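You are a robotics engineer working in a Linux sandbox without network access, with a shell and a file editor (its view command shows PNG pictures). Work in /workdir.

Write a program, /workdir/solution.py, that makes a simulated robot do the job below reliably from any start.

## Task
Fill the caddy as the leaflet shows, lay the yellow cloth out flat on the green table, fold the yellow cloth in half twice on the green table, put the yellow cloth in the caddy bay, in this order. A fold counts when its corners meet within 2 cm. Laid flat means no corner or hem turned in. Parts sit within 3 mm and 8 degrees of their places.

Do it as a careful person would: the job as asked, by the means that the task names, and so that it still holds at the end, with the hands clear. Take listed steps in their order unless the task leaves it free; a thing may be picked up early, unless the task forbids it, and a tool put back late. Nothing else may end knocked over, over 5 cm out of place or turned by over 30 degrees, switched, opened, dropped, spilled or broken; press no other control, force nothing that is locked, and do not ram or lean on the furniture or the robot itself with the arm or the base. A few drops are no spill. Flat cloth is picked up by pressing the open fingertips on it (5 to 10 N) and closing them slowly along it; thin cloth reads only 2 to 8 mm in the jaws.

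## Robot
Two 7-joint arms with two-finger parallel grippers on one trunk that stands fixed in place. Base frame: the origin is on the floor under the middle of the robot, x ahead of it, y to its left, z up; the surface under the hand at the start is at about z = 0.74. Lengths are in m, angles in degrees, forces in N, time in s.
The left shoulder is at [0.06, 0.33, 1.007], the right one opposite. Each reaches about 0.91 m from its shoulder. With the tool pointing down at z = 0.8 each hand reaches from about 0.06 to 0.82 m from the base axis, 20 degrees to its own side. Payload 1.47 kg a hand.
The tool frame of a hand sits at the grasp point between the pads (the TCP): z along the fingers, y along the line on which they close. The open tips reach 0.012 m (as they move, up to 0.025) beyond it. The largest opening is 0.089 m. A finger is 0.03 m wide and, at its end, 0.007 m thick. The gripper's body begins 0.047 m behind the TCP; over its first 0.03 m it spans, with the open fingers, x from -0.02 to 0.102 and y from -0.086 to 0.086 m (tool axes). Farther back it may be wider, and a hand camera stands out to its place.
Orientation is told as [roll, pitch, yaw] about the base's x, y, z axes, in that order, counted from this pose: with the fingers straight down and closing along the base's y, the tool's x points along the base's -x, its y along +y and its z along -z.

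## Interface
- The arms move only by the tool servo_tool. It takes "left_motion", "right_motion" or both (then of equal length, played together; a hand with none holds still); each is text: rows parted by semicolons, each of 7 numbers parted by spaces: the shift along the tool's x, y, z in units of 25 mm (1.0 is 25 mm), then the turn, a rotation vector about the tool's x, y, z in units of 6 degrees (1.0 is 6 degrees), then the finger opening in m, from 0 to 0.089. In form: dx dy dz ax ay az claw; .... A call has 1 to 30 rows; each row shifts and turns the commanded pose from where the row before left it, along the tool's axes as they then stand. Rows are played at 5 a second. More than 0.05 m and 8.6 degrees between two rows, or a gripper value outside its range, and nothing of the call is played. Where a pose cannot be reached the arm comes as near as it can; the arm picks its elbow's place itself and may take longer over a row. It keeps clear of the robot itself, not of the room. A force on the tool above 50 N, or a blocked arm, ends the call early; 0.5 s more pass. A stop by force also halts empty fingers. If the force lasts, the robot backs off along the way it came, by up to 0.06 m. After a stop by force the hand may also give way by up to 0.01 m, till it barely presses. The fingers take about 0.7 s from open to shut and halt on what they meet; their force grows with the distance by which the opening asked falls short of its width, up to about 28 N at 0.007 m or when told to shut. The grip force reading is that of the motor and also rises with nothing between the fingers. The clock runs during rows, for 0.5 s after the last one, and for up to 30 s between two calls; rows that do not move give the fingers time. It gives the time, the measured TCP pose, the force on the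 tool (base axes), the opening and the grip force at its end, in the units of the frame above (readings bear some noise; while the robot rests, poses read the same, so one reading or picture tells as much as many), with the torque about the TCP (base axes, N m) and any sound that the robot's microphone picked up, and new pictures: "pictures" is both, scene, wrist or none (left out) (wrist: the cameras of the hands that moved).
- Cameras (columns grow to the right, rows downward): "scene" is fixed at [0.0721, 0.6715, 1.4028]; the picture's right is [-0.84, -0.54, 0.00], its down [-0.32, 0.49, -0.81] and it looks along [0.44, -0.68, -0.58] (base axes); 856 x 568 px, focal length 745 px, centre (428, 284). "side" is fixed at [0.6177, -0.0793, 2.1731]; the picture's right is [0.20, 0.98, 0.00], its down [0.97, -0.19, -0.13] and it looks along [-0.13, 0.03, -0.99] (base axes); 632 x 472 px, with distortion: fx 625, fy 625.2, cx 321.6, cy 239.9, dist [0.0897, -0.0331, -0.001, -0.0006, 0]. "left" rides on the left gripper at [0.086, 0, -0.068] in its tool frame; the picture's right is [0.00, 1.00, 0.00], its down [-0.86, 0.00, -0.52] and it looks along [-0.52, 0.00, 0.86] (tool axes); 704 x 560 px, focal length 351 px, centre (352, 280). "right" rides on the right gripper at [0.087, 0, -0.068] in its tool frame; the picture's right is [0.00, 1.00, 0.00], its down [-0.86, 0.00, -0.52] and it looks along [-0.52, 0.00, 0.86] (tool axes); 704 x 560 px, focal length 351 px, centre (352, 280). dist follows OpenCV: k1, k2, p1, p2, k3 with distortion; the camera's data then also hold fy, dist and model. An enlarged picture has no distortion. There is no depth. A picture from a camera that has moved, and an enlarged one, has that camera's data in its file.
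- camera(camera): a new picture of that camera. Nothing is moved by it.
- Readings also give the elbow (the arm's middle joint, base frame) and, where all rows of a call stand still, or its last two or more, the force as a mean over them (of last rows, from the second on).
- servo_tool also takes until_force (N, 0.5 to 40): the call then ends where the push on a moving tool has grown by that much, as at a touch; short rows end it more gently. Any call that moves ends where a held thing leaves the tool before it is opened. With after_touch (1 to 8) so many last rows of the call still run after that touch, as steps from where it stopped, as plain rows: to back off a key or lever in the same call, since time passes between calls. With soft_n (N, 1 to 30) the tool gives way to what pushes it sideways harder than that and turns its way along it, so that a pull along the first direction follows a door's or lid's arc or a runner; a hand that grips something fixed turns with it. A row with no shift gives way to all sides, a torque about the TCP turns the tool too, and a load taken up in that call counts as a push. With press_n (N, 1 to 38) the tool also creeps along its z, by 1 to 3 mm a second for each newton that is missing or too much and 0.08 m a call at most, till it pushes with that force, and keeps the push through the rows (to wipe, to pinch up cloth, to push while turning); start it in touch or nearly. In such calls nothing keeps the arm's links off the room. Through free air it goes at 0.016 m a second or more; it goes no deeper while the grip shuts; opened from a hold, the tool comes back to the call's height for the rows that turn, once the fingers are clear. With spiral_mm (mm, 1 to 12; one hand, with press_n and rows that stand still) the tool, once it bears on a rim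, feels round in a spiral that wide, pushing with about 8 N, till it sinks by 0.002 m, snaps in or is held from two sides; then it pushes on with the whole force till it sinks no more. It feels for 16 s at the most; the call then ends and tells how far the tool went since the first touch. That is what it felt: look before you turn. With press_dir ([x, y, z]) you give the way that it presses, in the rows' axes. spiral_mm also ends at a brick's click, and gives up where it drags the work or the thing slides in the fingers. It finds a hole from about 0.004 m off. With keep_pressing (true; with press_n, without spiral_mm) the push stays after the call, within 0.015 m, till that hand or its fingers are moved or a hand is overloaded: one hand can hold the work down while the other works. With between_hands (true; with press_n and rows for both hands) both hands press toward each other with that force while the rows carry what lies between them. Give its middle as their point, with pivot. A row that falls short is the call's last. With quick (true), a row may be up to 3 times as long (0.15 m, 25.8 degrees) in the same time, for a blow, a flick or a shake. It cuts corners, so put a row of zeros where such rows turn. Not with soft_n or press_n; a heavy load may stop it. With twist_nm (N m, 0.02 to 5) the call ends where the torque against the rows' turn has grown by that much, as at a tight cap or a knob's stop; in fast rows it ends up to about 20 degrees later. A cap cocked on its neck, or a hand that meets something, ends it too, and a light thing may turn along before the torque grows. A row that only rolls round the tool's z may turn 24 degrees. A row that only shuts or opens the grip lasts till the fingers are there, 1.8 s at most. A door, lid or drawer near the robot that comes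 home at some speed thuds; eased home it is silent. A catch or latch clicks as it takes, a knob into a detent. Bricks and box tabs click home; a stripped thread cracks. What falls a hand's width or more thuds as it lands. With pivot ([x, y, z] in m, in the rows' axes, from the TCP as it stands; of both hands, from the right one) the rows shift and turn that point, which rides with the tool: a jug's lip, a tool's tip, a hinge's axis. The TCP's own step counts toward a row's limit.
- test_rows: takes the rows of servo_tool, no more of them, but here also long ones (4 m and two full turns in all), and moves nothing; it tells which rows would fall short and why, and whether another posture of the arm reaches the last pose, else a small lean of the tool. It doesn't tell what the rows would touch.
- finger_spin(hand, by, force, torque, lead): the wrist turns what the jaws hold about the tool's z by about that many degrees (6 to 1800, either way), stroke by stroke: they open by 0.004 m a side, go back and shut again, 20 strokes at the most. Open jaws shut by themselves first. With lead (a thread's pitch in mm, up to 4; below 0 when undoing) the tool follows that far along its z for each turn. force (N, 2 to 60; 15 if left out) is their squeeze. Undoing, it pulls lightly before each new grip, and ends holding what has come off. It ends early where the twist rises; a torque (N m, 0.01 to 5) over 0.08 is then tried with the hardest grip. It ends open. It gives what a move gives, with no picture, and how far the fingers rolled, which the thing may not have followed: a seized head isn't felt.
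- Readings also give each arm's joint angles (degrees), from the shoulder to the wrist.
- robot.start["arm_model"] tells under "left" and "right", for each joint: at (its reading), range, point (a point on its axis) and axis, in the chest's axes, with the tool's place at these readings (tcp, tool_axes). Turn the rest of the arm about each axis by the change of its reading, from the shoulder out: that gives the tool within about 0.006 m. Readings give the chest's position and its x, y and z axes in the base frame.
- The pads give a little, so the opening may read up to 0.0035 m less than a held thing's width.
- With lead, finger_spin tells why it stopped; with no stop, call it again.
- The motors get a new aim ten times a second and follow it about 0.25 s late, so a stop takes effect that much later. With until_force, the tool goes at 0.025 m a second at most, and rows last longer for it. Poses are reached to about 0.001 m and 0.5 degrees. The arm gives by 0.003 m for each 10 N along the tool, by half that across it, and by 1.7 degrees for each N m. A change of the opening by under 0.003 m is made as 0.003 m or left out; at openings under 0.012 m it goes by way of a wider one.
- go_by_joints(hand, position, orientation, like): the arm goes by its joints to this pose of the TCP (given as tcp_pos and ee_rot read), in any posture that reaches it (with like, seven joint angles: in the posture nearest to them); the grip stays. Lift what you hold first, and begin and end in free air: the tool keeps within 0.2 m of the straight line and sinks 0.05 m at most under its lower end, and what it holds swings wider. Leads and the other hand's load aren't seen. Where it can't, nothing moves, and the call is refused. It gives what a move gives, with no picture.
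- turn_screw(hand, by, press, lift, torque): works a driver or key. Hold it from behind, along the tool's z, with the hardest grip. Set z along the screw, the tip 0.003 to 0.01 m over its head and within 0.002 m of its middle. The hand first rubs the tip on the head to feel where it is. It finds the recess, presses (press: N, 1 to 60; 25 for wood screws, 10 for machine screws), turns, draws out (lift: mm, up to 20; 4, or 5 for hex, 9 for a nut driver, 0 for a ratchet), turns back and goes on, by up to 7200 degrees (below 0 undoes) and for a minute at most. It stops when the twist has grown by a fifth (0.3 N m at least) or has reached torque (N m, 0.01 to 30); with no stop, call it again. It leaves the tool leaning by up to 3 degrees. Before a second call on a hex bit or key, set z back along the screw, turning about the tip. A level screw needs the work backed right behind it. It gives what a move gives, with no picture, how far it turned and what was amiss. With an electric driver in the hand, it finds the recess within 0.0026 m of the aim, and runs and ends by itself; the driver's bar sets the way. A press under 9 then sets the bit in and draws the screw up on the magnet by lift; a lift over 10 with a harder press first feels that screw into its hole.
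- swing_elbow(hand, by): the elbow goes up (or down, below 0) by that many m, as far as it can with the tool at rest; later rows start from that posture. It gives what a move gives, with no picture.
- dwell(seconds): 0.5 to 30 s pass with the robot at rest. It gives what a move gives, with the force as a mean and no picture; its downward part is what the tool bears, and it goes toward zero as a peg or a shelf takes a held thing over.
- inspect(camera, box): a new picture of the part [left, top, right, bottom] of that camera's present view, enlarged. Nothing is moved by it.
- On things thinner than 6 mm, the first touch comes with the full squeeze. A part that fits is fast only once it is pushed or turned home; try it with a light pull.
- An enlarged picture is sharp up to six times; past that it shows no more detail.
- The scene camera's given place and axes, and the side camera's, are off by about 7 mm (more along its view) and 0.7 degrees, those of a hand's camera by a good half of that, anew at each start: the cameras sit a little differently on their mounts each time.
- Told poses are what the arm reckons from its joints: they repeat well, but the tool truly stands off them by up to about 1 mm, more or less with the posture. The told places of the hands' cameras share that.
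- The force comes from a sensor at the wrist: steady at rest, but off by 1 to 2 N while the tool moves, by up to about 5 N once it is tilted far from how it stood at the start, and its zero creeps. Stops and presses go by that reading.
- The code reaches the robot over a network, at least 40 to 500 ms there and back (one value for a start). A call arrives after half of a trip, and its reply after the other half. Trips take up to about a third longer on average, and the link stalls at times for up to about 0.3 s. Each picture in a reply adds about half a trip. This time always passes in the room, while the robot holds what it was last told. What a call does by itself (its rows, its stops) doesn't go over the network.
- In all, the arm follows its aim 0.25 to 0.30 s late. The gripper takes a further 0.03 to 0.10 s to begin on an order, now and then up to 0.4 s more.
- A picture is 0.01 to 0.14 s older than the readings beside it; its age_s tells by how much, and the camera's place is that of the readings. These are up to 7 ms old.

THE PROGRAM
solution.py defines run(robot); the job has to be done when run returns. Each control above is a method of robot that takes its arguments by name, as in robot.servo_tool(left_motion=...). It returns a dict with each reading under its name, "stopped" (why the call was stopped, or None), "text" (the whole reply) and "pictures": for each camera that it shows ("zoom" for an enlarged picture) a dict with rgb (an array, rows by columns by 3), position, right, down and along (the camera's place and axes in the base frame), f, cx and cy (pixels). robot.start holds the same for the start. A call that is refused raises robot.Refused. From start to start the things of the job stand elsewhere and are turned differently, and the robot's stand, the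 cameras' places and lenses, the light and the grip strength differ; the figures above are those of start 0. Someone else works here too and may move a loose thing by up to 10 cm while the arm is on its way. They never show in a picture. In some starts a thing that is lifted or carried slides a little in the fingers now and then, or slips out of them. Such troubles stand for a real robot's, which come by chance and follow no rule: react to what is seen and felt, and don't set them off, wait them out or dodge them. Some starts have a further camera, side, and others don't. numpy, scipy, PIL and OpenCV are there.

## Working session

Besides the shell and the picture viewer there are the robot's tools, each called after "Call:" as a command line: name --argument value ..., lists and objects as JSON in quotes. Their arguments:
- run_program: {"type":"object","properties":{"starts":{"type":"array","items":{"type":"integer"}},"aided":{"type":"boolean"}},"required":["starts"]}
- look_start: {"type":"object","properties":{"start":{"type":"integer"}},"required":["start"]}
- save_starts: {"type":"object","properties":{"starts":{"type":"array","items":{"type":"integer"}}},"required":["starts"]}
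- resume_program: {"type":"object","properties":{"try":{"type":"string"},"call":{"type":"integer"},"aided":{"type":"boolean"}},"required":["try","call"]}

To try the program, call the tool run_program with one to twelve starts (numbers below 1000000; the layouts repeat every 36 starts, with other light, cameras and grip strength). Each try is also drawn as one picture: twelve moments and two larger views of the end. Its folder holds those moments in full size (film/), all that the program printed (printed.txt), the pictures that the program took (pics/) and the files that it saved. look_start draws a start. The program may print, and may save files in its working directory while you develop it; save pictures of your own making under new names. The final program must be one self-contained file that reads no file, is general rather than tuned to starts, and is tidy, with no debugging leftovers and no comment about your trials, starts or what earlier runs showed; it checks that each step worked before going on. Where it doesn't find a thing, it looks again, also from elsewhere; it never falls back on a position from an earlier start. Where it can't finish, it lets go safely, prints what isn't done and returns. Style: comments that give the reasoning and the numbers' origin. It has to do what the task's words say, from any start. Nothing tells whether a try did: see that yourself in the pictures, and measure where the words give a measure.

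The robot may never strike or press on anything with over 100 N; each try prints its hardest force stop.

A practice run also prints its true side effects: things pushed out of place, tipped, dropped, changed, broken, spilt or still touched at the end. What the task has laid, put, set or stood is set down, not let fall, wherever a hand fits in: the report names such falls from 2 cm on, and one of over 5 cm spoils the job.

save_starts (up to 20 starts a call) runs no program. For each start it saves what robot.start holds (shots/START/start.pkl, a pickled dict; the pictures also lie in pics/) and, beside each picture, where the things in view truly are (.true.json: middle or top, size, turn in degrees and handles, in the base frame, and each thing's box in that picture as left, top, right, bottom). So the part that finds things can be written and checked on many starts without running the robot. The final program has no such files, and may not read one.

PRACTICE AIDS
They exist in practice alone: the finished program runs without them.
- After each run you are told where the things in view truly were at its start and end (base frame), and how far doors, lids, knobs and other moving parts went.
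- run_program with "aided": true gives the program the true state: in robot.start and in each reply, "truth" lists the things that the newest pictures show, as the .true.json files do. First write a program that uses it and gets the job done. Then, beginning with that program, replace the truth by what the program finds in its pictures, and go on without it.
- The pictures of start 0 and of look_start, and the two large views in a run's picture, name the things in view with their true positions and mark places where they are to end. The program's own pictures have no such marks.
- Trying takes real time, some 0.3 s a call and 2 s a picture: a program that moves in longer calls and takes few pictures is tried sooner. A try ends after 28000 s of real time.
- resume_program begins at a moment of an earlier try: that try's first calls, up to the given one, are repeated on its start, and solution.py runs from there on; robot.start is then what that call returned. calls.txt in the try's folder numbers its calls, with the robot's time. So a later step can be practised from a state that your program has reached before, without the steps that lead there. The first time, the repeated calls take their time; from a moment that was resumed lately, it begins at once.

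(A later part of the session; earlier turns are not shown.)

```bash
cd /workdir; cat src/80_handle.py
```

```text
# ---------------------------------------------------------------- holding the cloth

LAYER = 0.0013      # a pressed layer, measured by touch
HANG = 0.33         # fingertips this high above the table let the cloth hang free from two corners


def holding(bench, hand, xy, height, yaw, lean=(0, 0)):
    """The pose with the fingertips so high above this place that is in reach and clear of
    things, leaning out no more than it has to."""
    points = hand_points(0.0)
    for angle, aside in product(range(0, 69, 4), (0, -25, 25)):
        pose = Pose((0, 0), 0, yaw, lean + angle * towards(azimuth(hand, xy) + aside))
        pose = pose.shifted(lifted(xy, 0) - pose.world((0, 0, TIP)))
        pose = pose.shifted((0, 0, TABLE + height - pose.world(points)[:, 2].min()))
        if stretch_of(hand, pose) < ARM - 0.02 and bench.clearance(pose.world(points)) > 0.008:
            return pose
    raise Trouble("a place for the cloth is out of reach")


def arms_apart(bench, poses):
    """The gap between the two arms at these poses, each covered with a row of balls."""
    balls = []
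    for hand, pose in poses.items():
        joints = bench.posture(hand, pose)
        if joints is None:
            return -np.inf
        elbow, wrist = bench.rig.arms[hand].forward(joints)[2][3:5]
        tool = pose.world([(0, 0, 0), (0, 0, -0.07), (0, 0, -0.15), (0, 0, -0.23), (0.09, 0, -0.07)])
        balls.append(np.vstack([tool, np.linspace(wrist, elbow, 4)]))
    radii = np.array([0.035, 0.062, 0.062, 0.065, 0.035, 0.06, 0.075, 0.09, 0.1])
    return (np.linalg.norm(balls[0][:, None] - balls[1], axis=2) - radii[:, None] - radii).min()


def as_ways(stations):
    return {hand: [poses[hand] for poses in stations] for hand in stations[0]}


class Pinch:
    """Where the fingers gather the cloth, the direction in which they close (into the cloth, if
    it is at the rim), and the opening from which they start. With both fingers on the cloth,
    friction draws up the top layer alone. At a hem the inner finger pins all layers and stands
    still, while the outer one, lower by a step, pushes them up against it."""

    def __init__(self, xy, across, opening, step=0.0):
        self.xy, self.across, self.opening, self.step = np.array(xy, float), unit(across), opening, step
        self.held = self.xy + (step > 0) * (opening / 2 - 0.006) * self.across

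    @classmethod
    def at_hem(cls, xy, inward, opening=0.036, step=0.0015):
        """With the outer finger 5 mm off the hem."""
        return cls(xy + (opening / 2 - 0.005) * unit(inward), inward, opening, step)

    @classmethod
    def choices(cls, vertex, along):
        """The pinches at a vertex, those that close most squarely to this direction first. Where
        the cloth is rolled or lies in an unknown number of layers, both fingers go on it."""
        if vertex.clean > 0.4:
            pinches = [cls.at_hem(vertex.xy + 0.02 * leg, inward) for leg, inward in vertex.legs]
            return sorted(pinches, key=lambda pinch: abs(pinch.across @ along))
        turns = [0] + sorted((40, -40), key=lambda turn: abs(turned(vertex.inward, turn) @ along))
        return [cls(vertex.xy + 0.028 * vertex.inward, turned(vertex.inward, turn), 0.04) for turn in turns]

    def tilt(self, opening):
        """The lean that makes the step; the outer fingertip, 7 mm thick, bears with its outer edge."""
        return min(np.degrees(self.step / (opening + 0.007)), 16) * self.across

    def poses(self, bench, hand):
        """The poses for it, each with its slant. A hand may slant about the line of the jaws
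        alone, since both fingertips have to bear; they then do so with a corner."""
        if self.xy[0] + (self.across[0] if self.step < 0 else -abs(self.across[0])) * self.opening / 2 < bench.front + 0.004:
            return []
        floor = BAY_FLOOR if bench.caddy.in_bay(self.xy) > 0 else TABLE
        points, found = hand_points(self.opening), []
        for yaw, slant in product(yaw_choices(hand, self.xy, heading(self.across) - 90), (0, 9, -9, 18, -18, 27, -27, 36, -36)):
            pose = Pose((0, 0), 0, yaw, slant * towards(yaw) + self.tilt(self.opening))
            pose = pose.shifted(lifted(self.xy, 0) - pose.world((np.clip(slant / 2500, -0.01, 0.01), 0, TIP)))
            pose = pose.shifted((0, 0, floor - pose.world(points)[:, 2].min()))
            if stretch_of(hand, pose.shifted((0, 0, 0.07))) < ARM - 0.012 and bench.clearance(pose.world(points)) > 0.006:
                found.append((abs(slant), pose))
        return found

    def pose(self, bench, hand, yaw):
        """The most upright pose for it near this yaw."""
        for _, pose in sorted(self.poses(bench, hand), key=lambda option: option[0] + 0.1 * abs(option[1].yaw - yaw)):
            if bench.posture(hand, pose) is not None:
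                return pose
        raise Trouble("the cloth is out of reach")

    def narrowed(self, pose, opening):
        """The pose with the inner fingertip in the same place, at another opening."""
        side = np.sign(pose.axes[:2, 1] @ self.across)
        pin = pose.world((0, side * self.opening / 2, tip_reach(self.opening)))
        pose = Pose((0, 0), 0, pose.yaw, pose.lean + self.tilt(opening) - self.tilt(self.opening))
        return pose.shifted(pin - pose.world((0, side * opening / 2, tip_reach(opening))))

    def rows(self, pose, openings):
        """Rows that move the outer finger alone. The arm follows a row later than the fingers
        do, so its part comes a row earlier."""
        poses = [self.narrowed(pose, opening) for opening in [*openings, openings[-1]]]
        return [a.row_to(b, opening) for a, b, opening in zip(poses, poses[1:], openings)]


def has_cloth(rig, hand):
    """Empty jaws read 0; a single layer reads 1.5 mm."""
    return rig.asked[hand] == 0 and rig.width(hand) > 0.0007


def check_grip(rig, hands):
    if not all(has_cloth(rig, hand) for hand in hands):
        raise Trouble("the cloth is not in the fingers")


def hover(bench, pinches, poses):
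    for hand in sorted(poses):
        bench.travel(hand, poses[hand].shifted((0, 0, 0.06)), pinches[hand].opening)


def pressing(pose):
    return {"press_n": 7, "press_dir": [float(v) for v in pose.axes.T @ (0, 0, -1)]}


def press_down(rig, hand, pose, opening):
    """Sets the fingertips down with 7 N. The push stays when its call ends."""
    rig.go({hand: pose.shifted((0, 0, 0.001))}, grip=opening, speed=0.025, until_force=5)
    rig.fingers([hand], [opening] * 3, **pressing(pose))


def gather(rig, pinches, poses):
    """Presses the open fingertips on the cloth with 7 N, shuts them and lifts them a little. The
    push stays when its call ends, so two hands can pin the cloth before either draws at it."""
    rig.check(rig.go({hand: pose.shifted((0, 0, 0.02)) for hand, pose in poses.items()}, speed=0.1))
    for hand, pose in poses.items():
        press_down(rig, hand, pose, pinches[hand].opening)
        log('   PRESS',hand,pinches[hand].step,pinches[hand].opening,1000*(rig.pose(hand).p[2]-pose.p[2]),float(rig.force(hand)[2]),'at',1000*cross(np.array(rig.now[hand+'_torque'])[:2],pinches[hand].across)/-max(rig.force(hand)[2],1)) #D
    for hand, pose in poses.items():
        if pinches[hand].step:
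            rig.play({hand: pinches[hand].rows(pose, np.arange(pinches[hand].opening, 0.0119, -0.004))}, **pressing(pose))
    rig.fingers(list(poses), [0.0])
    log('   SHUT',[(h,rig.width(h),rig.now[h+'_grasp_force'],float(rig.force(h)[2])) for h in poses]) #D
    if ZOOM: [zoom(rig,'shut',h) for h in poses] #D
    # Friction on the table may stall the fingers; they close fully once the push is off.
    rig.go({hand: [rig.pose(hand).shifted((0, 0, up)) for up in (0.004, 0.004, 0.022)] for hand in poses}, speed=0.05)
    rig.aim.update({hand: None for hand in poses})


def take_hold(bench, pinches, poses, deeper=0.012):
    """Pinches the cloth from above; a hand that comes up empty tries again, farther in."""
    rig, empty = bench.rig, poses
    gather(rig, pinches, poses)
    log('   GRIP',[(h,rig.width(h),rig.now[h+'_grasp_force'],pinches[h].opening,pinches[h].step,round(np.linalg.norm(poses[h].lean))) for h in poses]) #D
    for _ in range(2):
        empty = {hand: pose.shifted(lifted(deeper * pinches[hand].across, 0)) for hand, pose in empty.items() if not has_cloth(rig, hand)}
        if empty and min(bench.clearance(pose.world(hand_points(0.045))) for pose in empty.values()) > 0.002:
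            for hand in empty:
                rig.fingers([hand], [pinches[hand].opening] * 2)
            gather(rig, pinches, empty)
            log('   REGRIP',[(h,rig.width(h),rig.now[h+'_grasp_force']) for h in empty]) #D
    check_grip(rig, poses)


def release(rig, hands, outward, sweep=0.025):
    """The gathered cloth stands doubled between the fingers. The front one makes way for it to
    spring open, while the rear one stays and then strokes it flat on its way out."""
    if ZOOM: [zoom(rig,'laid',h) for h in hands] #D
    rig.fingers(hands, [0.014] * 3)
    for ahead, up, opening in ((0.015, tip_reach(0.04) - TIP, 0.04), (sweep, 0, 0.04), (0, 0.05, 0.055)):
        rig.go({hand: rig.commanded(hand).shifted(lifted(ahead * outward, up)) for hand in hands}, grip=opening,
               speed=0.05 if ahead else 0.12, settle=ahead < 0.02)
        if ZOOM and ahead: [zoom(rig,'rel',h) for h in hands] #D


def stand_back(bench):
    """The right hand waits above the caddy's bay, out of the left camera's way."""
    xy, now = bench.caddy.xy + (-0.12, -0.08), bench.rig.pose("right")
    pose = reaching("right", xy, 0.96, np.clip(now.yaw, -270, -60), 0.04)
    if not bench.rig.is_at("right", pose, 0.01):
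        if bench.rig.pose("left").p[1] < xy[1] + 0.25:
            park(bench, "left")
        bench.travel("right", pose, 0.055)


def check_caddy(bench):
    """From where it waits, the right hand sees whether the caddy has been moved."""
    stand_back(bench)
    if not track_caddy(bench, bench.rig.look("right")):
        park(bench, "left")
        find_caddy_again(bench, "right")
        stand_back(bench)


def trail(bench, hand):
    """Lets the cloth hang from one hand and lays it out towards the caddy, so that the held point
    comes to lie where the right hand reaches it. Gives that place."""
    rig, end = bench.rig, np.array([bench.front + 0.17, bench.caddy.xy[1] + 0.22])
    # By one corner it hangs 0.38 m long. The last 0.08 m drag it, which unrolls a tucked-in tip.
    course = ((0.46, 0.42), (0.45, 0.39), (0.33, 0.31), (0.16, 0.14), (0.03, 0.03), (0, 0.006))
    yaw, now = 180 if hand == "left" else -180, rig.pose(hand)
    for share in (1, 0.7, 0.4, 0.1):
        try:
            up = holding(bench, hand, np.maximum(now.p[:2], (bench.front + 0.06, -1)), max(0.25, now.p[2] - TABLE - TIP), now.yaw)
            way = [up] + [holding(bench, hand, end + (0, share * behind), height, yaw) for behind, height in course]
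        except Trouble:
            continue
        rig.check(rig.go({hand: way}, speed=0.2))
        release(rig, [hand], towards(-90))
        return end
    raise Trouble("there is no room to lay the cloth")


def put_down(bench):
    """After a mishap: lays down what either hand still holds, and lets go."""
    rig = bench.rig
    hands = [hand for hand in SHOULDER if has_cloth(rig, hand)]
    if hands and rig.pose(hands[0]).p[2] > TABLE + 0.08:
        try:
            if hands[0] == "left":
                rig.fingers(["right"], [0.03] * 2)
                stand_back(bench)
            else:
                park(bench, "left")
            trail(bench, hands[0])
        except Trouble:
            pass
    for hand in SHOULDER:
        if has_cloth(rig, hand):
            rig.go({hand: rig.pose(hand).at(TABLE + TIP + 0.01)}, speed=0.025, until_force=4)
        if rig.asked[hand] == 0 or rig.pose(hand).p[2] < TABLE + 0.05:
            rig.fingers([hand], [0.035] * 3)
            rig.go({hand: rig.pose(hand).shifted((0, 0, 0.06))})


# ---------------------------------------------------------------- laying it flat

def square_round(outline):
    """The corners of the square that the cloth would cover with its turned-in parts opened. Where
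    that is not plain, it is the far hem that is missing, as that was held last."""
    def corners(x):
        return x[:2] + turned(SIDE / 2 * np.array([(-1, -1), (1, -1), (1, 1), (-1, 1)]), x[2])

    def misfit(x):
        outside = np.abs(turned(outline.points[::4] - x[:2], -x[2])).max(1) - SIDE / 2
        return np.log1p((outside / 0.003) ** 2).clip(0, 2.5).mean() + 100 * np.maximum(outside - 0.003, 0).mean() - 5 * x[0]

    box = np.float64(cv2.boxPoints(cv2.minAreaRect(np.float32(outline.points))))
    starts = [(*(b + SIDE / 2 * (unit(a - b) + unit(c - b))), heading(a - b)) for a, b, c in zip(box, np.roll(box, 1, 0), np.roll(box, 2, 0))]
    fits = [minimize(misfit, x, method="Nelder-Mead", options={"initial_simplex": x + np.diag([0.004, 0.004, 2, 0])[:, :3], "xatol": 0.01, "fatol": 1e-3})
            for x in np.array(starts)]
    return corners(min(fits, key=lambda fit: fit.fun).x)


def flaws_of(outline):
    """The places at which cloth is missing from that square, the deepest first: how deep, the
    point of the outline there, and the direction outward."""
    corners, flaws = square_round(outline), []
    for a, b in zip(corners, np.roll(corners, 1, 0)):
        for place in (a + t * (b - a) for t in (0, 0.2, 0.5, 0.8)):
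            rim = outline.points[np.linalg.norm(outline.points - place, axis=1).argmin()]
            if outline.depth(place) < 0:
                # A small gap tells little of its direction; that is then outward from the middle.
                flaws.append((np.linalg.norm(place - rim), rim, unit(place - rim + 0.05 * (place - corners.mean(0)))))
    return sorted(flaws, key=lambda flaw: -flaw[0])


def smooth_out(bench, depth, rim, outward):
    """One finger pins the cloth behind a flap that lies on top of it. The other one glides
    outward just above the cloth, rolls the flap open and irons its crease."""
    rig, opening = bench.rig, min(2 * depth + 0.05, 0.084)
    stroke = Pinch(rim + (opening / 2 - depth - 0.035) * outward, -outward, opening, -0.0006)
    pose = stroke.pose(bench, "left", 180)
    first = stroke.narrowed(pose, 0.014)
    bench.travel("left", first.shifted((0, 0, 0.04)), 0.014)
    rig.check(rig.go({"left": first.shifted((0, 0, 0.014))}))
    press_down(rig, "left", first, 0.014)
    if ZOOM: zoom(bench,'pin') #D
    rig.play({"left": stroke.rows(pose, np.linspace(0.014, opening, int(opening / 0.005)))}, **pressing(first))
    if ZOOM: zoom(bench,'spread') #D
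    rig.go({"left": rig.pose("left").shifted((0, 0, 0.05))}, grip=opening)


def smoothed(bench, outline):
    """Strokes out the flaws of a cloth that is at least three quarters open, for as long as that
    helps; it can't help what is tucked under. Gives the new outline."""
    def missing(flaws):
        return sum(depth for depth, _, _ in flaws)

    flaws = flaws_of(outline) if outline.area > 0.75 * SIDE ** 2 else []
    for _ in range(4):
        done = []
        for depth, rim, outward in flaws:
            if depth > 0.007 and len(done) < 3 and all(np.linalg.norm(rim - other) > 0.07 for other in done):
                try:
                    smooth_out(bench, depth, rim, outward)
                    done.append(rim)
                except Trouble as trouble:
                    log('TROUBLE smooth',str(trouble)) #D
                    continue
        if not done:
            break
        show(outline,'smooth',[Pinch(r,(1,0),0.004) for r in done]) #D
        before, outline = missing(flaws), look_at_cloth(bench)
        flaws = flaws_of(outline)
        state(outline,'s') #D
        if outline.is_flat() or missing(flaws) > 0.85 * before:
            break
    return outline


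def rate_corners(outline, held):
    """Rates from 0 to 1 how surely each vertex is a true corner: by its look, by the rating that
    it had when it was last held, and by having hung lowest, which only a corner can do."""
    for vertex in outline.vertices:
        vertex.corner = vertex.clean
    for xy, corner in held:
        vertex = min(outline.vertices, key=lambda v: np.linalg.norm(v.xy - xy) + 3e-4 * v.angle)
        if np.linalg.norm(vertex.xy - xy) < 0.07:
            vertex.corner = max(vertex.corner, 0.7 * corner)
    if held:
        vertex = max(outline.vertices, key=lambda v: min(np.linalg.norm(v.xy - xy) for xy, _ in held))
        vertex.corner = 0.5 + 0.5 * vertex.corner


def drag_out(bench, outline, tried, stuck):
    """Lifts the cloth by its most promising tip and lays it out from there. Where it is stuck
    doubled along a diagonal, a hold far from that line makes the crease hang open."""
    a, b = max(product(outline.points[::10], repeat=2), key=lambda pair: np.linalg.norm(pair[0] - pair[1]))

    def promise(vertex):
        again = sum(np.linalg.norm(vertex.xy - xy) < 0.03 for xy in tried)
        if stuck and np.linalg.norm(a - b) > SIDE + 0.03:
            return abs(cross(unit(a - b), vertex.xy - b)) - 0.02 * again
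        return np.linalg.norm(vertex.xy - outline.points.mean(0)) + 0.06 * vertex.corner - 3e-4 * vertex.angle - 0.02 * again

    for vertex in sorted(outline.vertices, key=promise, reverse=True):
        for pinch in Pinch.choices(vertex, left_of(vertex.inward)):
            if vertex.xy[1] < bench.caddy.xy[1] + 0.14:
                park(bench, "right")
            try:
                poses = {"left": pinch.pose(bench, "left", 180)}
            except Trouble:
                continue
            tried.append(vertex.xy)
            show(outline,'drag',[pinch]) #D
            hover(bench, {"left": pinch}, poses)
            take_hold(bench, {"left": pinch}, poses)
            return [(trail(bench, "left"), vertex.corner)]
    raise Trouble("the cloth is out of reach")


def abreast(bench, right, across, height, yaws, leans=None):
    """Poses for both hands, the left one so far across from the right one. Under 0.22 m apart
    the left hand leans away from the right one's camera."""
    leans = leans or dict.fromkeys(SHOULDER, np.zeros(2))
    away = unit(across) * np.clip(450 * (0.22 - np.linalg.norm(across)), 0, 30)
    return {"right": holding(bench, "right", right, height, yaws["right"], leans["right"]),
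            "left": holding(bench, "left", np.add(right, across), height, yaws["left"], leans["left"] - away)}


def lane(bench, corner):
    """Where the right hand lays the cloth: its y, and the x at which it ends. Unless that hand
    holds a corner, up to 0.08 m of cloth spread beyond it, towards the caddy."""
    def cost(option):
        aside, ahead = option
        try:
            lean = holding(bench, "right", (bench.front + ahead + 0.04, bench.caddy.xy[1] + aside), 0.003, -90).lean
        except Trouble:
            return np.inf
        # The leaflet must leave room for both hands' last stroke.
        stroke = [Pose((bench.front + ahead + 0.04, bench.caddy.xy[1] + aside + y), TABLE + TIP, -90) for y in np.arange(0.03, 0.39, 0.07)]
        cramped = min(bench.clearance(pose.world(hand_points(0.04))) for pose in stroke) < 0.006
        return 0.003 * max(np.linalg.norm(lean) - 28, 0) + cramped - ahead - 0.6 * aside

    aside, ahead = min(product((0.185, 0.205) if corner > 0.6 else (0.2, 0.23, 0.26), (0.275, 0.29, 0.305, 0.315)), key=cost)
    return bench.caddy.xy[1] + aside, bench.front + ahead


class Lift:
    """Both hands take the cloth up from their pinches and turn it till it hangs across the
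    table's front edge."""

    def __init__(self, pinches, poses, ends):
        self.pinches, self.poses, self.ends = pinches, poses, ends
        self.middle, self.across = (pinches["left"].held + pinches["right"].held) / 2, pinches["left"].held - pinches["right"].held
        # What the fingers gather along the line between the hands is missing from the span.
        along = unit(self.across)
        self.across -= along * sum(0.003 + 0.02 * abs(pinch.across @ along) * (pinch.step == 0) for pinch in pinches.values())
        self.span, self.turn = np.linalg.norm(self.across), wrap(90 - heading(self.across))
        # The right hand's camera has to point away from the tall parts in the caddy.
        self.yaws = {"right": -90, "left": min((90, 270), key=lambda yaw: abs(yaw - poses["left"].yaw - self.turn))}
        self.twist = sum(abs(poses[hand].yaw + self.turn - self.yaws[hand]) for hand in poses)

    def stations(self, bench, y):
        first, last = self.middle, np.array([max(bench.front + 0.05, 0.3), y + self.span / 2])
        stations = []
        for t, height in ((0, 0.08), (0.15, 0.2), (0.4, 0.29), (0.7, HANG), (1, HANG)):
            across = turned(self.across, t * self.turn)
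            yaws = {hand: (1 - t) * pose.yaw + t * self.yaws[hand] for hand, pose in self.poses.items()}
            leans = {hand: max(0, 1 - 1.5 * t) * pose.lean for hand, pose in self.poses.items()}
            stations.append(abreast(bench, first + t * (last - first) - across / 2, across, height, yaws, leans))
            if arms_apart(bench, stations[-1]) < 0.01:
                raise Trouble("the arms would meet")
        return stations


def edges_of(outline):
    """The nearly straight pieces of the outline that are long enough to lift the cloth by, with
    their worth, the best first. A whole hem from corner to corner is worth most."""
    edges = []
    for a, b in product(outline.vertices, repeat=2):
        length = np.linalg.norm(b.xy - a.xy)
        if 0.19 < length < SIDE + 0.025:
            stray = np.abs(cross(unit(b.xy - a.xy), outline.stretch(a.index, b.index) - a.xy)).max()
            if stray < 0.04:
                whole = np.exp(-((length - SIDE) / 0.02) ** 2) * max(a.corner, b.corner)
                worth = sum(v.corner + 0.3 * (v.angle < 110) for v in (a, b)) + 0.4 * whole + min(length, SIDE) / 0.2 - stray / 0.03
                edges.append((worth, a, b))
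    return sorted(edges, key=lambda edge: -edge[0])


def plan_lift(bench, right, left):
    """The handiest way to lift the cloth by these two vertices, with its stations and lane, or None."""
    lifts = []
    if left.xy[1] - right.xy[1] > -0.07:
        # In degrees of the wrists' twist: a second choice of pinch costs 200, a degree of slant 6.
        holds = [[(200 * rank + 6 * slant, pinch, pose) for rank, pinch in enumerate(Pinch.choices(vertex, unit(left.xy - right.xy)))
                  for slant, pose in pinch.poses(bench, hand)] for hand, vertex in (("right", right), ("left", left))]
        for r, l in product(*holds):
            lift = Lift({"right": r[1], "left": l[1]}, {"right": r[2], "left": l[2]}, {"right": right, "left": left})
            lifts.append((r[0] + l[0] + lift.twist, lift))
    for _, lift in sorted(lifts, key=lambda option: option[0])[:150]:
        if arms_apart(bench, lift.poses) > 0.01:
            y, last = lane(bench, lift.ends["right"].corner)
            try:
                return lift, lift.stations(bench, y), y, last
            except Trouble:
                continue
    return None


def lay_out(bench, lift, stations, y, last):
    """Hangs the cloth between both hands and draws it over the table's front edge onto the table,
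    which smooths out all that trails behind the hands."""
    rig, span = bench.rig, lift.span
    hover(bench, lift.pinches, lift.poses)
    take_hold(bench, lift.pinches, lift.poses)
    rig.check(rig.go(as_ways(stations), speed=0.2))
    check_grip(rig, SHOULDER)
    right, left = lift.ends["right"], lift.ends["left"]
    if min(right.clean, left.clean) < 0.4 or np.linalg.norm(right.xy - left.xy) < SIDE - 0.015:
        # There may be slack between such holds, up to the cloth's diagonal.
        rig.go({"left": rig.commanded("left").shifted((0, 0.38 - span, 0))}, speed=0.025, until_force=3)
        span = rig.pose("left").world((0, 0, TIP))[1] - y - 0.008
        log('   STRETCH',lift.span,span) #D
        check_grip(rig, SHOULDER)
    first = max(bench.front - 0.03, 0.25)
    course = ((first, HANG), (first, HANG - 0.06), (first + 0.05, HANG - 0.12), (last - 0.08, 0.045), (last - 0.02, 0.012))
    way = [abreast(bench, (x, y), (0, span), height, lift.yaws) for x, height in course]
    # The hands end with the lean that their last stroke needs.
    way.append({hand: pose.shifted((-0.04, 0, 0)) for hand, pose in abreast(bench, (last + 0.04, y), (0, span), 0.0035, lift.yaws).items()})
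    rig.check(rig.go(as_ways(way), speed=0.15))
    log('   LAID',[rig.width(h) for h in SHOULDER],[rig.pose(h).lean for h in SHOULDER],[rig.is_at(h,way[-1][h]) for h in SHOULDER],y-bench.caddy.xy[1],last-bench.front) #D
    release(rig, list(SHOULDER), towards(0))
    return [(np.array([last, y]), right.corner), (np.array([last, y + span]), left.corner)]


def iron(bench, corners, which):
    """Strokes these corners outward: once pinched or tucked in, they keep a curl."""
    for i in which:
        outward = unit(unit(corners[i] - corners[i - 1]) + unit(corners[i] - corners[i - 3]))
        try:
            smooth_out(bench, 0.012, corners[i] - 0.012 * outward, outward)
        except Trouble as trouble:
            log('TROUBLE iron',str(trouble)) #D
            continue


def lay_flat(bench, good_enough, folded_at=None):
    """Lifts and lays the cloth, each time by better holds, till it lies as a whole square. If it
    lies folded, its top layer alone is taken first, at the places where its corners meet."""
    held, tried, idle, best = [], [], 0, 0
    for _ in range(ROUNDS):
        try:
            check_caddy(bench)
            outline = look_at_cloth(bench)
            state(outline) #D
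            outline = smoothed(bench, outline)
            if outline.is_flat() and good_enough(outline):
                iron(bench, outline.quad()[0], range(4))
                outline = look_at_cloth(bench)
                state(outline,'i') #D
                if outline.is_flat() and good_enough(outline):
                    show(outline,'flat') #D
                    return outline
            rate_corners(outline, held)
            for vertex in outline.vertices if folded_at else ():
                vertex.clean, vertex.corner = 0, float(any(np.linalg.norm(vertex.xy - xy) < 0.04 for xy in folded_at))
            # Some ways of lying double come back after every lift; a drag by one tip gets out of them.
            idle = 0 if outline.area > best + 0.003 else idle + 1
            best, folded_at = max(best, outline.area), None
            edges = edges_of(outline)[:6] if outline.area > 0.026 and (idle < 3 or outline.area > 0.07) else []
            # With the later vertex in the right hand the cloth lands on its other face, which
            # brings up what is tucked under, within reach of the strokes.
            holds = [(worth + 0.4 * (right is b and outline.area > 0.065), right, left) for worth, a, b in edges for right, left in ((a, b), (b, a))]
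            plan = next(filter(None, (plan_lift(bench, *hold[1:]) for hold in sorted(holds, key=lambda hold: -hold[0]))), None)
            log('   EDGES',[('%.2f'%w,a.xy.round(2).tolist(),b.xy.round(2).tolist(),'*'*bool(plan and {a,b}==set(plan[0].ends.values()))) for w,a,b in edges]) #D
            if plan:
                show(outline,'lift',plan[0].pinches.values()) #D
                held = lay_out(bench, *plan)
            else:
                held, best = drag_out(bench, outline, tried, idle >= 3), 0
        except Trouble as trouble:
            log('TROUBLE',str(trouble)); print('!',str(trouble)[:24],end=' ') #D
            put_down(bench)
    raise Trouble("it did not come to lie flat")
```

```bash
cd /workdir; cat src/85_fold.py
```

```text
# ---------------------------------------------------------------- folding it and putting it away

TABLE_LENGTH = 1.285


def corners_from(outline, direction):
    """The outline's four corners, anticlockwise; the first two end the side that faces this way."""
    corners = outline.quad()[0]
    return np.roll(corners, -np.argmax((corners + np.roll(corners, -1, 0)) @ direction), 0)


def plan_first_fold(bench, outline):
    """Both hands take the cloth up along its middle line, so that the halves hang side by side
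    with their corners together. Set down on the table, the lower half would tuck its corners
    under; so it is lowered in front of the table and drawn over the edge, which strokes them
    open. Gives the pinches, the poses for them, and the way."""
    near_left, near_right, far_right, far_left = corners_from(outline, towards(180))
    right, left = (near_right + far_right) / 2, (near_left + far_left) / 2
    along = unit(left - right)
    pinches = {"right": Pinch(right + 0.02 * along, left_of(along), 0.036), "left": Pinch(left - 0.02 * along, left_of(along), 0.036)}
    poses = {"right": pinches["right"].pose(bench, "right", -90), "left": pinches["left"].pose(bench, "left", 270)}
    half, turn = np.linalg.norm(pinches["left"].xy - pinches["right"].xy) / 2, wrap(90 - heading(along))
    # A half hangs 0.13 m below the fingertips. The strip is to end abreast of the caddy.
    way = [{hand: holding(bench, hand, pinches[hand].xy, 0.155, pose.yaw, pose.lean) for hand, pose in poses.items()}]
    y = bench.caddy.xy[1] + 0.34
    for ahead, height in ((-0.025, 0.16), (-0.025, 0.095), (0.03, 0.075), (0.09, 0.04), (0.145, 0.015), (0.2, 0.006)):
        # Near the robot the fingers point back at it, which keeps the wrists from its shoulders.
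        lean = (-np.clip(350 * (0.335 - bench.front - ahead), 0, 40), 0)
        way.append({hand: holding(bench, hand, (bench.front + ahead, y + side * half), height, poses[hand].yaw + turn, lean)
                    for hand, side in (("right", -1), ("left", 1))})
    if min(arms_apart(bench, station) for station in [poses] + way) < 0.01:
        raise Trouble("the arms would meet")
    return pinches, poses, way


def can_fold(bench, outline):
    try:
        return bool(plan_first_fold(bench, outline))
    except Trouble:
        return False


def first_fold(bench, outline):
    """Makes the first fold; gives the middle of the strip, whose open side is the near one."""
    rig, (pinches, poses, way) = bench.rig, plan_first_fold(bench, outline)
    show(outline,'carry',pinches.values()) #D
    hover(bench, pinches, poses)
    if not outline.agrees_with(rig.look("left"), pinches["left"].xy):
        raise Trouble("the cloth is not where it was")
    take_hold(bench, pinches, poses, 0.002)
    for part in (way[:2], way[2:]):
        rig.check(rig.go(as_ways(part), speed=0.1, settle=1))
        check_grip(rig, pinches)
    release(rig, list(pinches), towards(0))
    return (way[-1]["left"].p + way[-1]["right"].p)[:2] / 2 - (0.055, 0)


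def tipped(xy, height, tilt, slant, opening=0.0, facing=0.0):
    """The left hand with its near fingertip so high above this place. The jaws close in the
    upright plane that faces this way; the fingers point ahead by the tilt and to the left by the slant."""
    ahead, (cos, sin) = towards(facing), towards(tilt)
    fingers = towards(slant) @ np.array([lifted(sin * ahead, -cos), lifted(left_of(ahead), 0)])
    lean = unit(fingers[:2]) * np.degrees(np.arccos(-fingers[2]))
    pose = Pose((0, 0), 0, 270 + facing + wrap(heading(lean_matrix(lean).T @ lifted(cos * ahead, sin)) - facing), lean)
    tip = pose.world((0, -opening / 2, tip_reach(opening)))
    return pose.shifted(lifted(xy, TABLE + height + 0.015 * abs(pose.axes[2, 0])) - tip)


def ease(bench, pose, opening):
    """By how many degrees the left arm stays clear of a folded elbow and of a straight wrist at
    this pose; below 0 where it can't stand so."""
    joints = bench.posture("left", pose)
    if joints is None or bench.clearance(pose.world(hand_points(opening))) < 0.004:
        return -90
    # The hand's back has to stay 0.17 m from the axis of its own arm's foot.
    back = np.linalg.norm((pose.world((0, 0, -0.22)) - SHOULDER["left"])[:2])
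    return min(166 - joints[3], 88 - abs(joints[4]), joints[5] - 15, 300 * (back - 0.17))


class Scoop:
    """Several layers can't be pinched off the table without shifting them. So the folded cloth is
    slid part way over the table's front edge and taken by its faces: the near finger comes up
    from below, while the far one stays 14 mm or more above the table."""

    def __init__(self, bench, cornerwise):
        """The edge lies so near the shoulder that the arm needs a place far to the left, and a
        slant. A corner can be taken with flatter fingers, as they may point along the edge;
        that bends it less, which would shift its layers."""
        def merit(option):
            y, self.slant = option
            poses = [self.pose((bench.front - 0.04, y), height, self.opening) for height in (0.035, -self.dip)]
            return min(10, *(ease(bench, pose, self.opening) for pose in poses)) - 0.3 * abs(self.slant - slants[0]) - y

        self.bench, self.edge, self.cornerwise = bench, bench.front, cornerwise
        self.tilt, self.facing, slants = (55, -48, (0,)) if cornerwise else (30, 0, (-15, -20, -25, -30, -35))
        # Such overhangs are enough to grip and still stand out stiffly. A square lies with its
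        # diagonal turned towards the fingers, as far as its side stays on the table.
        self.overhang, self.lie = (0.037, -25) if cornerwise else (0.022, 0)
        # So far below the table the near pad passes under the drooping overhang.
        self.dip, self.opening = (0.036, 0.062) if cornerwise else (0.022, 0.072)
        self.left_end = bench.right_end + TABLE_LENGTH
        self.y, self.slant = max(product(np.arange(self.left_end - 0.08, bench.caddy.xy[1] + 0.3, -0.02), slants), key=merit)

    def pose(self, xy, height, opening):
        return tipped(xy, height, self.tilt, self.slant, opening, self.facing)

    def find_edge(self, outline):
        """Takes the table's edge from the picture that shows the overhang, so that its errors cancel."""
        corner = (self.bench.front - 0.03, outline.middle[1] - 0.15)
        green = outline.view.from_above(outline.view.masks["table"].astype(np.float32), corner, (0.06, 0.3), TABLE)
        plain = (green[:15].max(0) < 0.5) & (green[-15:].min(0) > 0.5)
        if plain.sum() > 20:
            self.edge = corner[0] + 0.001 * (len(green) - 0.5 - np.median(green[:, plain].sum(0)))
        log('   EDGE',self.edge-self.bench.front,plain.sum()) #D

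    def slide(self, outline):
        """Slides the cloth as a whole under both fingertips, till the strip's right end, or the
        square's far left corner, overhangs the edge. Gives its outline there, and its near and
        far ends. The overhang droops out of sight, so it is reckoned from the far end."""
        bench, rig, side = self.bench, self.bench.rig, 90 if self.cornerwise else -90
        length = np.linalg.norm(((-1, 0, 1, 0) if self.cornerwise else (-0.5, -0.5, 0.5, 0.5)) @ corners_from(outline, towards(side)))
        park(bench, "right")
        for _ in range(5):
            a, b, c, d = corners_from(outline, towards(side))
            far, inward = (c, unit(unit(c - b) + unit(c - d))) if self.cornerwise else ((c + d) / 2, unit(c + d - a - b))
            middle, turn = far - length / 2 * inward, wrap(self.lie - heading(inward))
            goal = (self.edge - self.overhang, self.y) + length / 2 * towards(self.lie)
            log('   SLIDE',middle-goal,turn,length,self.y) #D
            if abs(turn) < 4 and np.all(np.abs(middle - goal) < (0.005, 0.015)):
                return outline, far - length * inward, far
            pinch = Pinch(middle, inward, 0.08)
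            pose = pinch.pose(bench, "left", 210 - turn / 2)
            hover(bench, {"left": pinch}, {"left": pose})
            if not outline.agrees_with(rig.look("left"), (a + d) / 2):
                outline = look_at_cloth(bench, middle)
                continue
            rig.check(rig.go({"left": pose.shifted((0, 0, 0.02))}))
            press_down(rig, "left", pose, pinch.opening)
            # It is turned where all of it stays on the table.
            radius = np.linalg.norm(c - middle) + 0.005
            stops = [(self.edge + radius, min(goal[1], self.left_end - radius))] * int(abs(turn) > 20) + [goal]
            way = [Pose(xy, rig.pose("left").p[2], pose.yaw + turn) for xy in stops]
            rig.check(rig.go({"left": way}, speed=0.06, settle=1, **{**pressing(pose), "press_n": 5}))
            rig.go({"left": rig.pose("left").shifted((0, 0, 0.05))})
            outline, side = look_at_cloth(bench, goal, 0.22 + 1.2 * radius, TABLE + 0.003), side + turn
            show(outline,'over') #D
            self.find_edge(outline)
        raise Trouble("the cloth did not slide to the edge")

    def take(self, clear, under, closing, layers):
        """The near fingertip goes down at a place clear of the overhang, on under it, and up
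        through these places, heights and openings."""
        bench, rig = self.bench, self.bench.rig
        course = [(clear, 0.035, self.opening), (clear, -self.dip, self.opening), (under, -self.dip, self.opening)] + closing
        stations = [(self.pose(*station), station[2]) for station in course]
        bench.travel("left", *stations[0])
        for part in (stations[1:2], stations[2:3], stations[3:]):
            rig.check(rig.glide("left", part))
            if not rig.is_at("left", part[-1][0], 0.004):
                raise Trouble("the hand fell short")
        rig.fingers(["left"], [0.0])
        print('w%.1f'%(1000*rig.width('left')),end=' '); watch(bench,'shut','left') #D
        if rig.width("left") < (layers - 0.5) * 0.0011:     # a layer reads 1.1 to 1.2 mm in the jaws
            raise Trouble("not all layers were caught")

    def holding(self, xy, height, tilt, slant, facing=0.0):
        """The pose nearest to this tilt and slant at which the arm is at ease."""
        for more, aside in sorted(product(range(-50, 46, 5), (0, 5, -5, 10, -10, -15)), key=lambda change: abs(change[0]) + 2 * abs(change[1])):
            pose = tipped(xy, height, tilt + more, slant + aside, 0.0, facing)
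            if ease(self.bench, pose, 0.03) > 0 and stretch_of("left", pose) < ARM - 0.012:
                return pose
        raise Trouble("a place for the cloth is out of reach")

    def carry(self, way, speed=0.1, **options):
        rig = self.bench.rig
        rig.check(rig.go({"left": way}, speed=speed, settle=1, **options))
        check_grip(rig, ["left"])


def second_fold(bench, outline):
    """Two hands don't fit side by side on the strip, but it is stiff enough to be turned over by
    one end. Gives the middle of the square, whose open corner is the far left one."""
    scoop = Scoop(bench, False)
    outline, near, far = scoop.slide(outline)
    # The open side is the limper one, so the hand takes it 10 mm nearer to that. The rising pad
    # carries the cloth's end round the edge, while the jaws narrow.
    first, last = np.array([scoop.edge, near[1] + 0.01]), far + (-0.015, 0.01)
    closing = [(first - (back, 0), height, opening) for back, height, opening in ((0.007, 0, 0.057), (0.003, 0.005, 0.047), (0.003, 0.006, 0.014))]
    scoop.take(near + (-0.015, 0.01), first - (0.016, 0), closing, 2)
    # The fingertips hold 20 mm of it; their arch stays inside the half circle that the free cloth allows.
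    way = [scoop.holding(first + t * (last - first), max(height * (SIDE / 2 - 0.02), 0.012), tilt, scoop.slant) for t, height, tilt in
           ((0.04, 0.25, 28), (0.15, 0.56, 22), (0.5, 0.78, 3), (0.8, 0.52, -13), (0.97, 0.16, -15), (1, 0, -15))]
    scoop.carry(way)
    watch(bench,'laid','left') #D
    release(bench.rig, ["left"], towards(0))
    return far - (SIDE / 4, 0)


def into_bay(bench, outline):
    """Takes the square by its open corner, so that its own corners stay together, and draws it
    into the bay with that corner leading: the near wall strokes flat what trails behind.
    Gives its middle; the open corner is the far right one."""
    rig, scoop = bench.rig, Scoop(bench, True)
    outline, near, _ = scoop.slide(outline)
    check_caddy(bench)
    park(bench, "right")
    # In a bay that is far away it goes to the left end.
    aside = np.clip(np.linalg.norm(bench.caddy.xy - SHOULDER["left"][:2]) - 0.75, 0, 0.03)
    middle, ahead = bench.caddy.world(BAY_MIDDLE + (0.008, 0.005 + aside)), bench.caddy.angle - 45
    skew, under = scoop.lie - scoop.facing, np.array([scoop.edge - 0.016, near[1] - 0.016])

    def holding_it(xy, height, tilt, diagonal, hung):
        """The grip is askew to the diagonal. As far as the cloth hangs, a slant makes up for
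        that, since a side corner that stands out flops over."""
        return scoop.holding(xy, height, tilt, -hung * skew, diagonal - (1 - hung) * skew)

    # It hangs 0.18 m below the fingertips, and the held corner falls 0.04 m beyond them.
    free, outside = under + 0.13 * towards(scoop.lie), middle - 0.18 * towards(ahead)
    way = [holding_it(under + t * (free - under), height, tilt, scoop.lie, hung)
           for t, height, tilt, hung in ((0.1, 0.04, 35, 0.3), (0.4, 0.11, 15, 0.7), (1, 0.2, 5, 1))]
    way += [holding_it(free + t * (outside - free), 0.215, 0, scoop.lie + t * (ahead - 180 - scoop.lie), 1) for t in (0.25, 0.5, 0.75)]
    way += [holding_it(middle + on * towards(ahead), height, tilt, ahead - 180, hung) for on, height, tilt, hung in
            ((-0.18, 0.2, 0, 1), (-0.11, 0.188, 0, 1), (-0.05, 0.15, 5, 0.8), (0, 0.1, 10, 0.5), (0.03, 0.058, 15, 0.25),
             (0.048, 0.032, 15, 0.1), (0.058, 0.018, 15, 0))]
    scoop.take(under - 0.04 * towards(scoop.facing), under, [(under, -0.012, 0.034), (under, -0.002, 0.014)], 4)
    scoop.carry(way[:3]); watch(bench,'up','left') #D
    scoop.carry(way[3:7]); watch(bench,'hang','left') #D
    scoop.carry(way[7:-1])
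    rig.go({"left": way[-1]}, speed=0.025, until_force=4)
    watch(bench,'laid','left') #D
    rig.fingers(["left"], [0.016] * 3)
    for on, up in ((0.008, 0.003), (0, 0.05)):
        rig.go({"left": rig.commanded("left").shifted(lifted(on * towards(ahead - skew), up))}, grip=0.034, speed=0.05, settle=1)
    return middle


def hand_for(bench, xy):
    """The left hand if it reaches this place upright (0.69 m), or as well as the right one.
    The other hand makes room."""
    far = {hand: np.linalg.norm(xy - shoulder[:2]) for hand, shoulder in SHOULDER.items()}
    hand, other = ("left", "right") if far["left"] < max(0.69, far["right"]) else ("right", "left")
    park(bench, other)
    return hand


class OpenCorner:
    """The corner of the folded cloth that points this way, at which its own corners should meet.
    Layers look all alike, so they are told by touch."""

    def __init__(self, bench, outline, direction):
        corners = outline.quad()[0]
        corners = np.roll(corners, -np.argmax(corners @ direction), 0)
        self.xy = corners[0]
        self.back, self.aside = sorted((unit(other - self.xy) for other in corners[[1, 3]]), key=lambda leg: abs(leg[1]))
        self.bench, self.hand = bench, hand_for(bench, self.xy)
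        # In the bay the fingertips can't overhang the cloth as far.
        room = bench.caddy.in_bay(self.xy)
        self.overhang = 0.016 if room < -0.03 else min(room - 0.009, 0.016)

    def touch(self, pose):
        """Presses the shut fingertips (14 by 30 mm) down at this pose; gives their height."""
        rig, hand, above = self.bench.rig, self.hand, pose.shifted((0, 0, 0.034))
        if rig.is_at(hand, above, 0.1):
            rig.check(rig.go({hand: [above, pose.shifted((0, 0, 0.022))]}, grip=0.0, speed=0.12))
        else:
            self.bench.travel(hand, above, 0.0)
        press_down(rig, hand, pose, 0.0)
        height = rig.pose(hand).p[2]
        log('   TOUCH',1000*(height-pose.p[2]),float(rig.force(hand)[2]),pose.lean) #D
        rig.go({hand: rig.pose(hand).at(above.p[2])}, speed=0.12)
        return height

    def is_full(self):
        """Whether its last 14 mm each way are as thick as the cloth is farther in."""
        # Turned by 10 degrees, so that the last joint stays clear of its end.
        probe = Pinch(self.xy + (0.015 - self.overhang) * self.back + 0.007 * self.aside, turned(self.aside, -10 * (self.hand == "right")), 0.0)
        pose = probe.pose(self.bench, self.hand, mid_yaw(self.hand, self.xy))
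        lack = self.touch(pose.shifted(lifted(0.05 * (self.back + self.aside), 0))) - self.touch(pose)
        print('t%.1f'%(1000*lack),end=' '); log('   LACK',1000*lack,self.xy) #D
        return lack < 0.6 * LAYER

    def look(self):
        outward = -unit(self.back + self.aside)
        yaw = min(yaw_choices(self.hand, self.xy, heading(outward) + 180, 360), default=mid_yaw(self.hand, self.xy))
        view = self.bench.look_at(self.hand, lifted(self.xy, TABLE), 0.22, yaw, (352, 270))
        keep(view,self) #D


def look_at_fold(bench, near, length):
    """The outline of the folded cloth, which must be a rectangle of this length and half the
    cloth's width. Layers that lie 20 mm apart would make it 10 mm wider."""
    floor = BAY_FLOOR if bench.caddy.in_bay(near) > 0 else TABLE
    outline = look_at_cloth(bench, near, 0.24 + 0.55 * length, floor + 0.005, hand_for(bench, near - (0.05, 0)))
    corners = corners_from(outline, towards(0))
    excess = np.linalg.norm(corners - np.roll(corners, -1, 0), axis=1) - (length, SIDE / 2, length, SIDE / 2)
    gaps(outline,'F1' if length>0.2 else 'F2' if floor==TABLE else 'BAY'); show(outline,'fold' if floor==TABLE else 'bay') #D
    outline.neat = outline.whole and outline.quad()[1] < 0.014 and np.abs(excess).max() < 0.012
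    return outline
```

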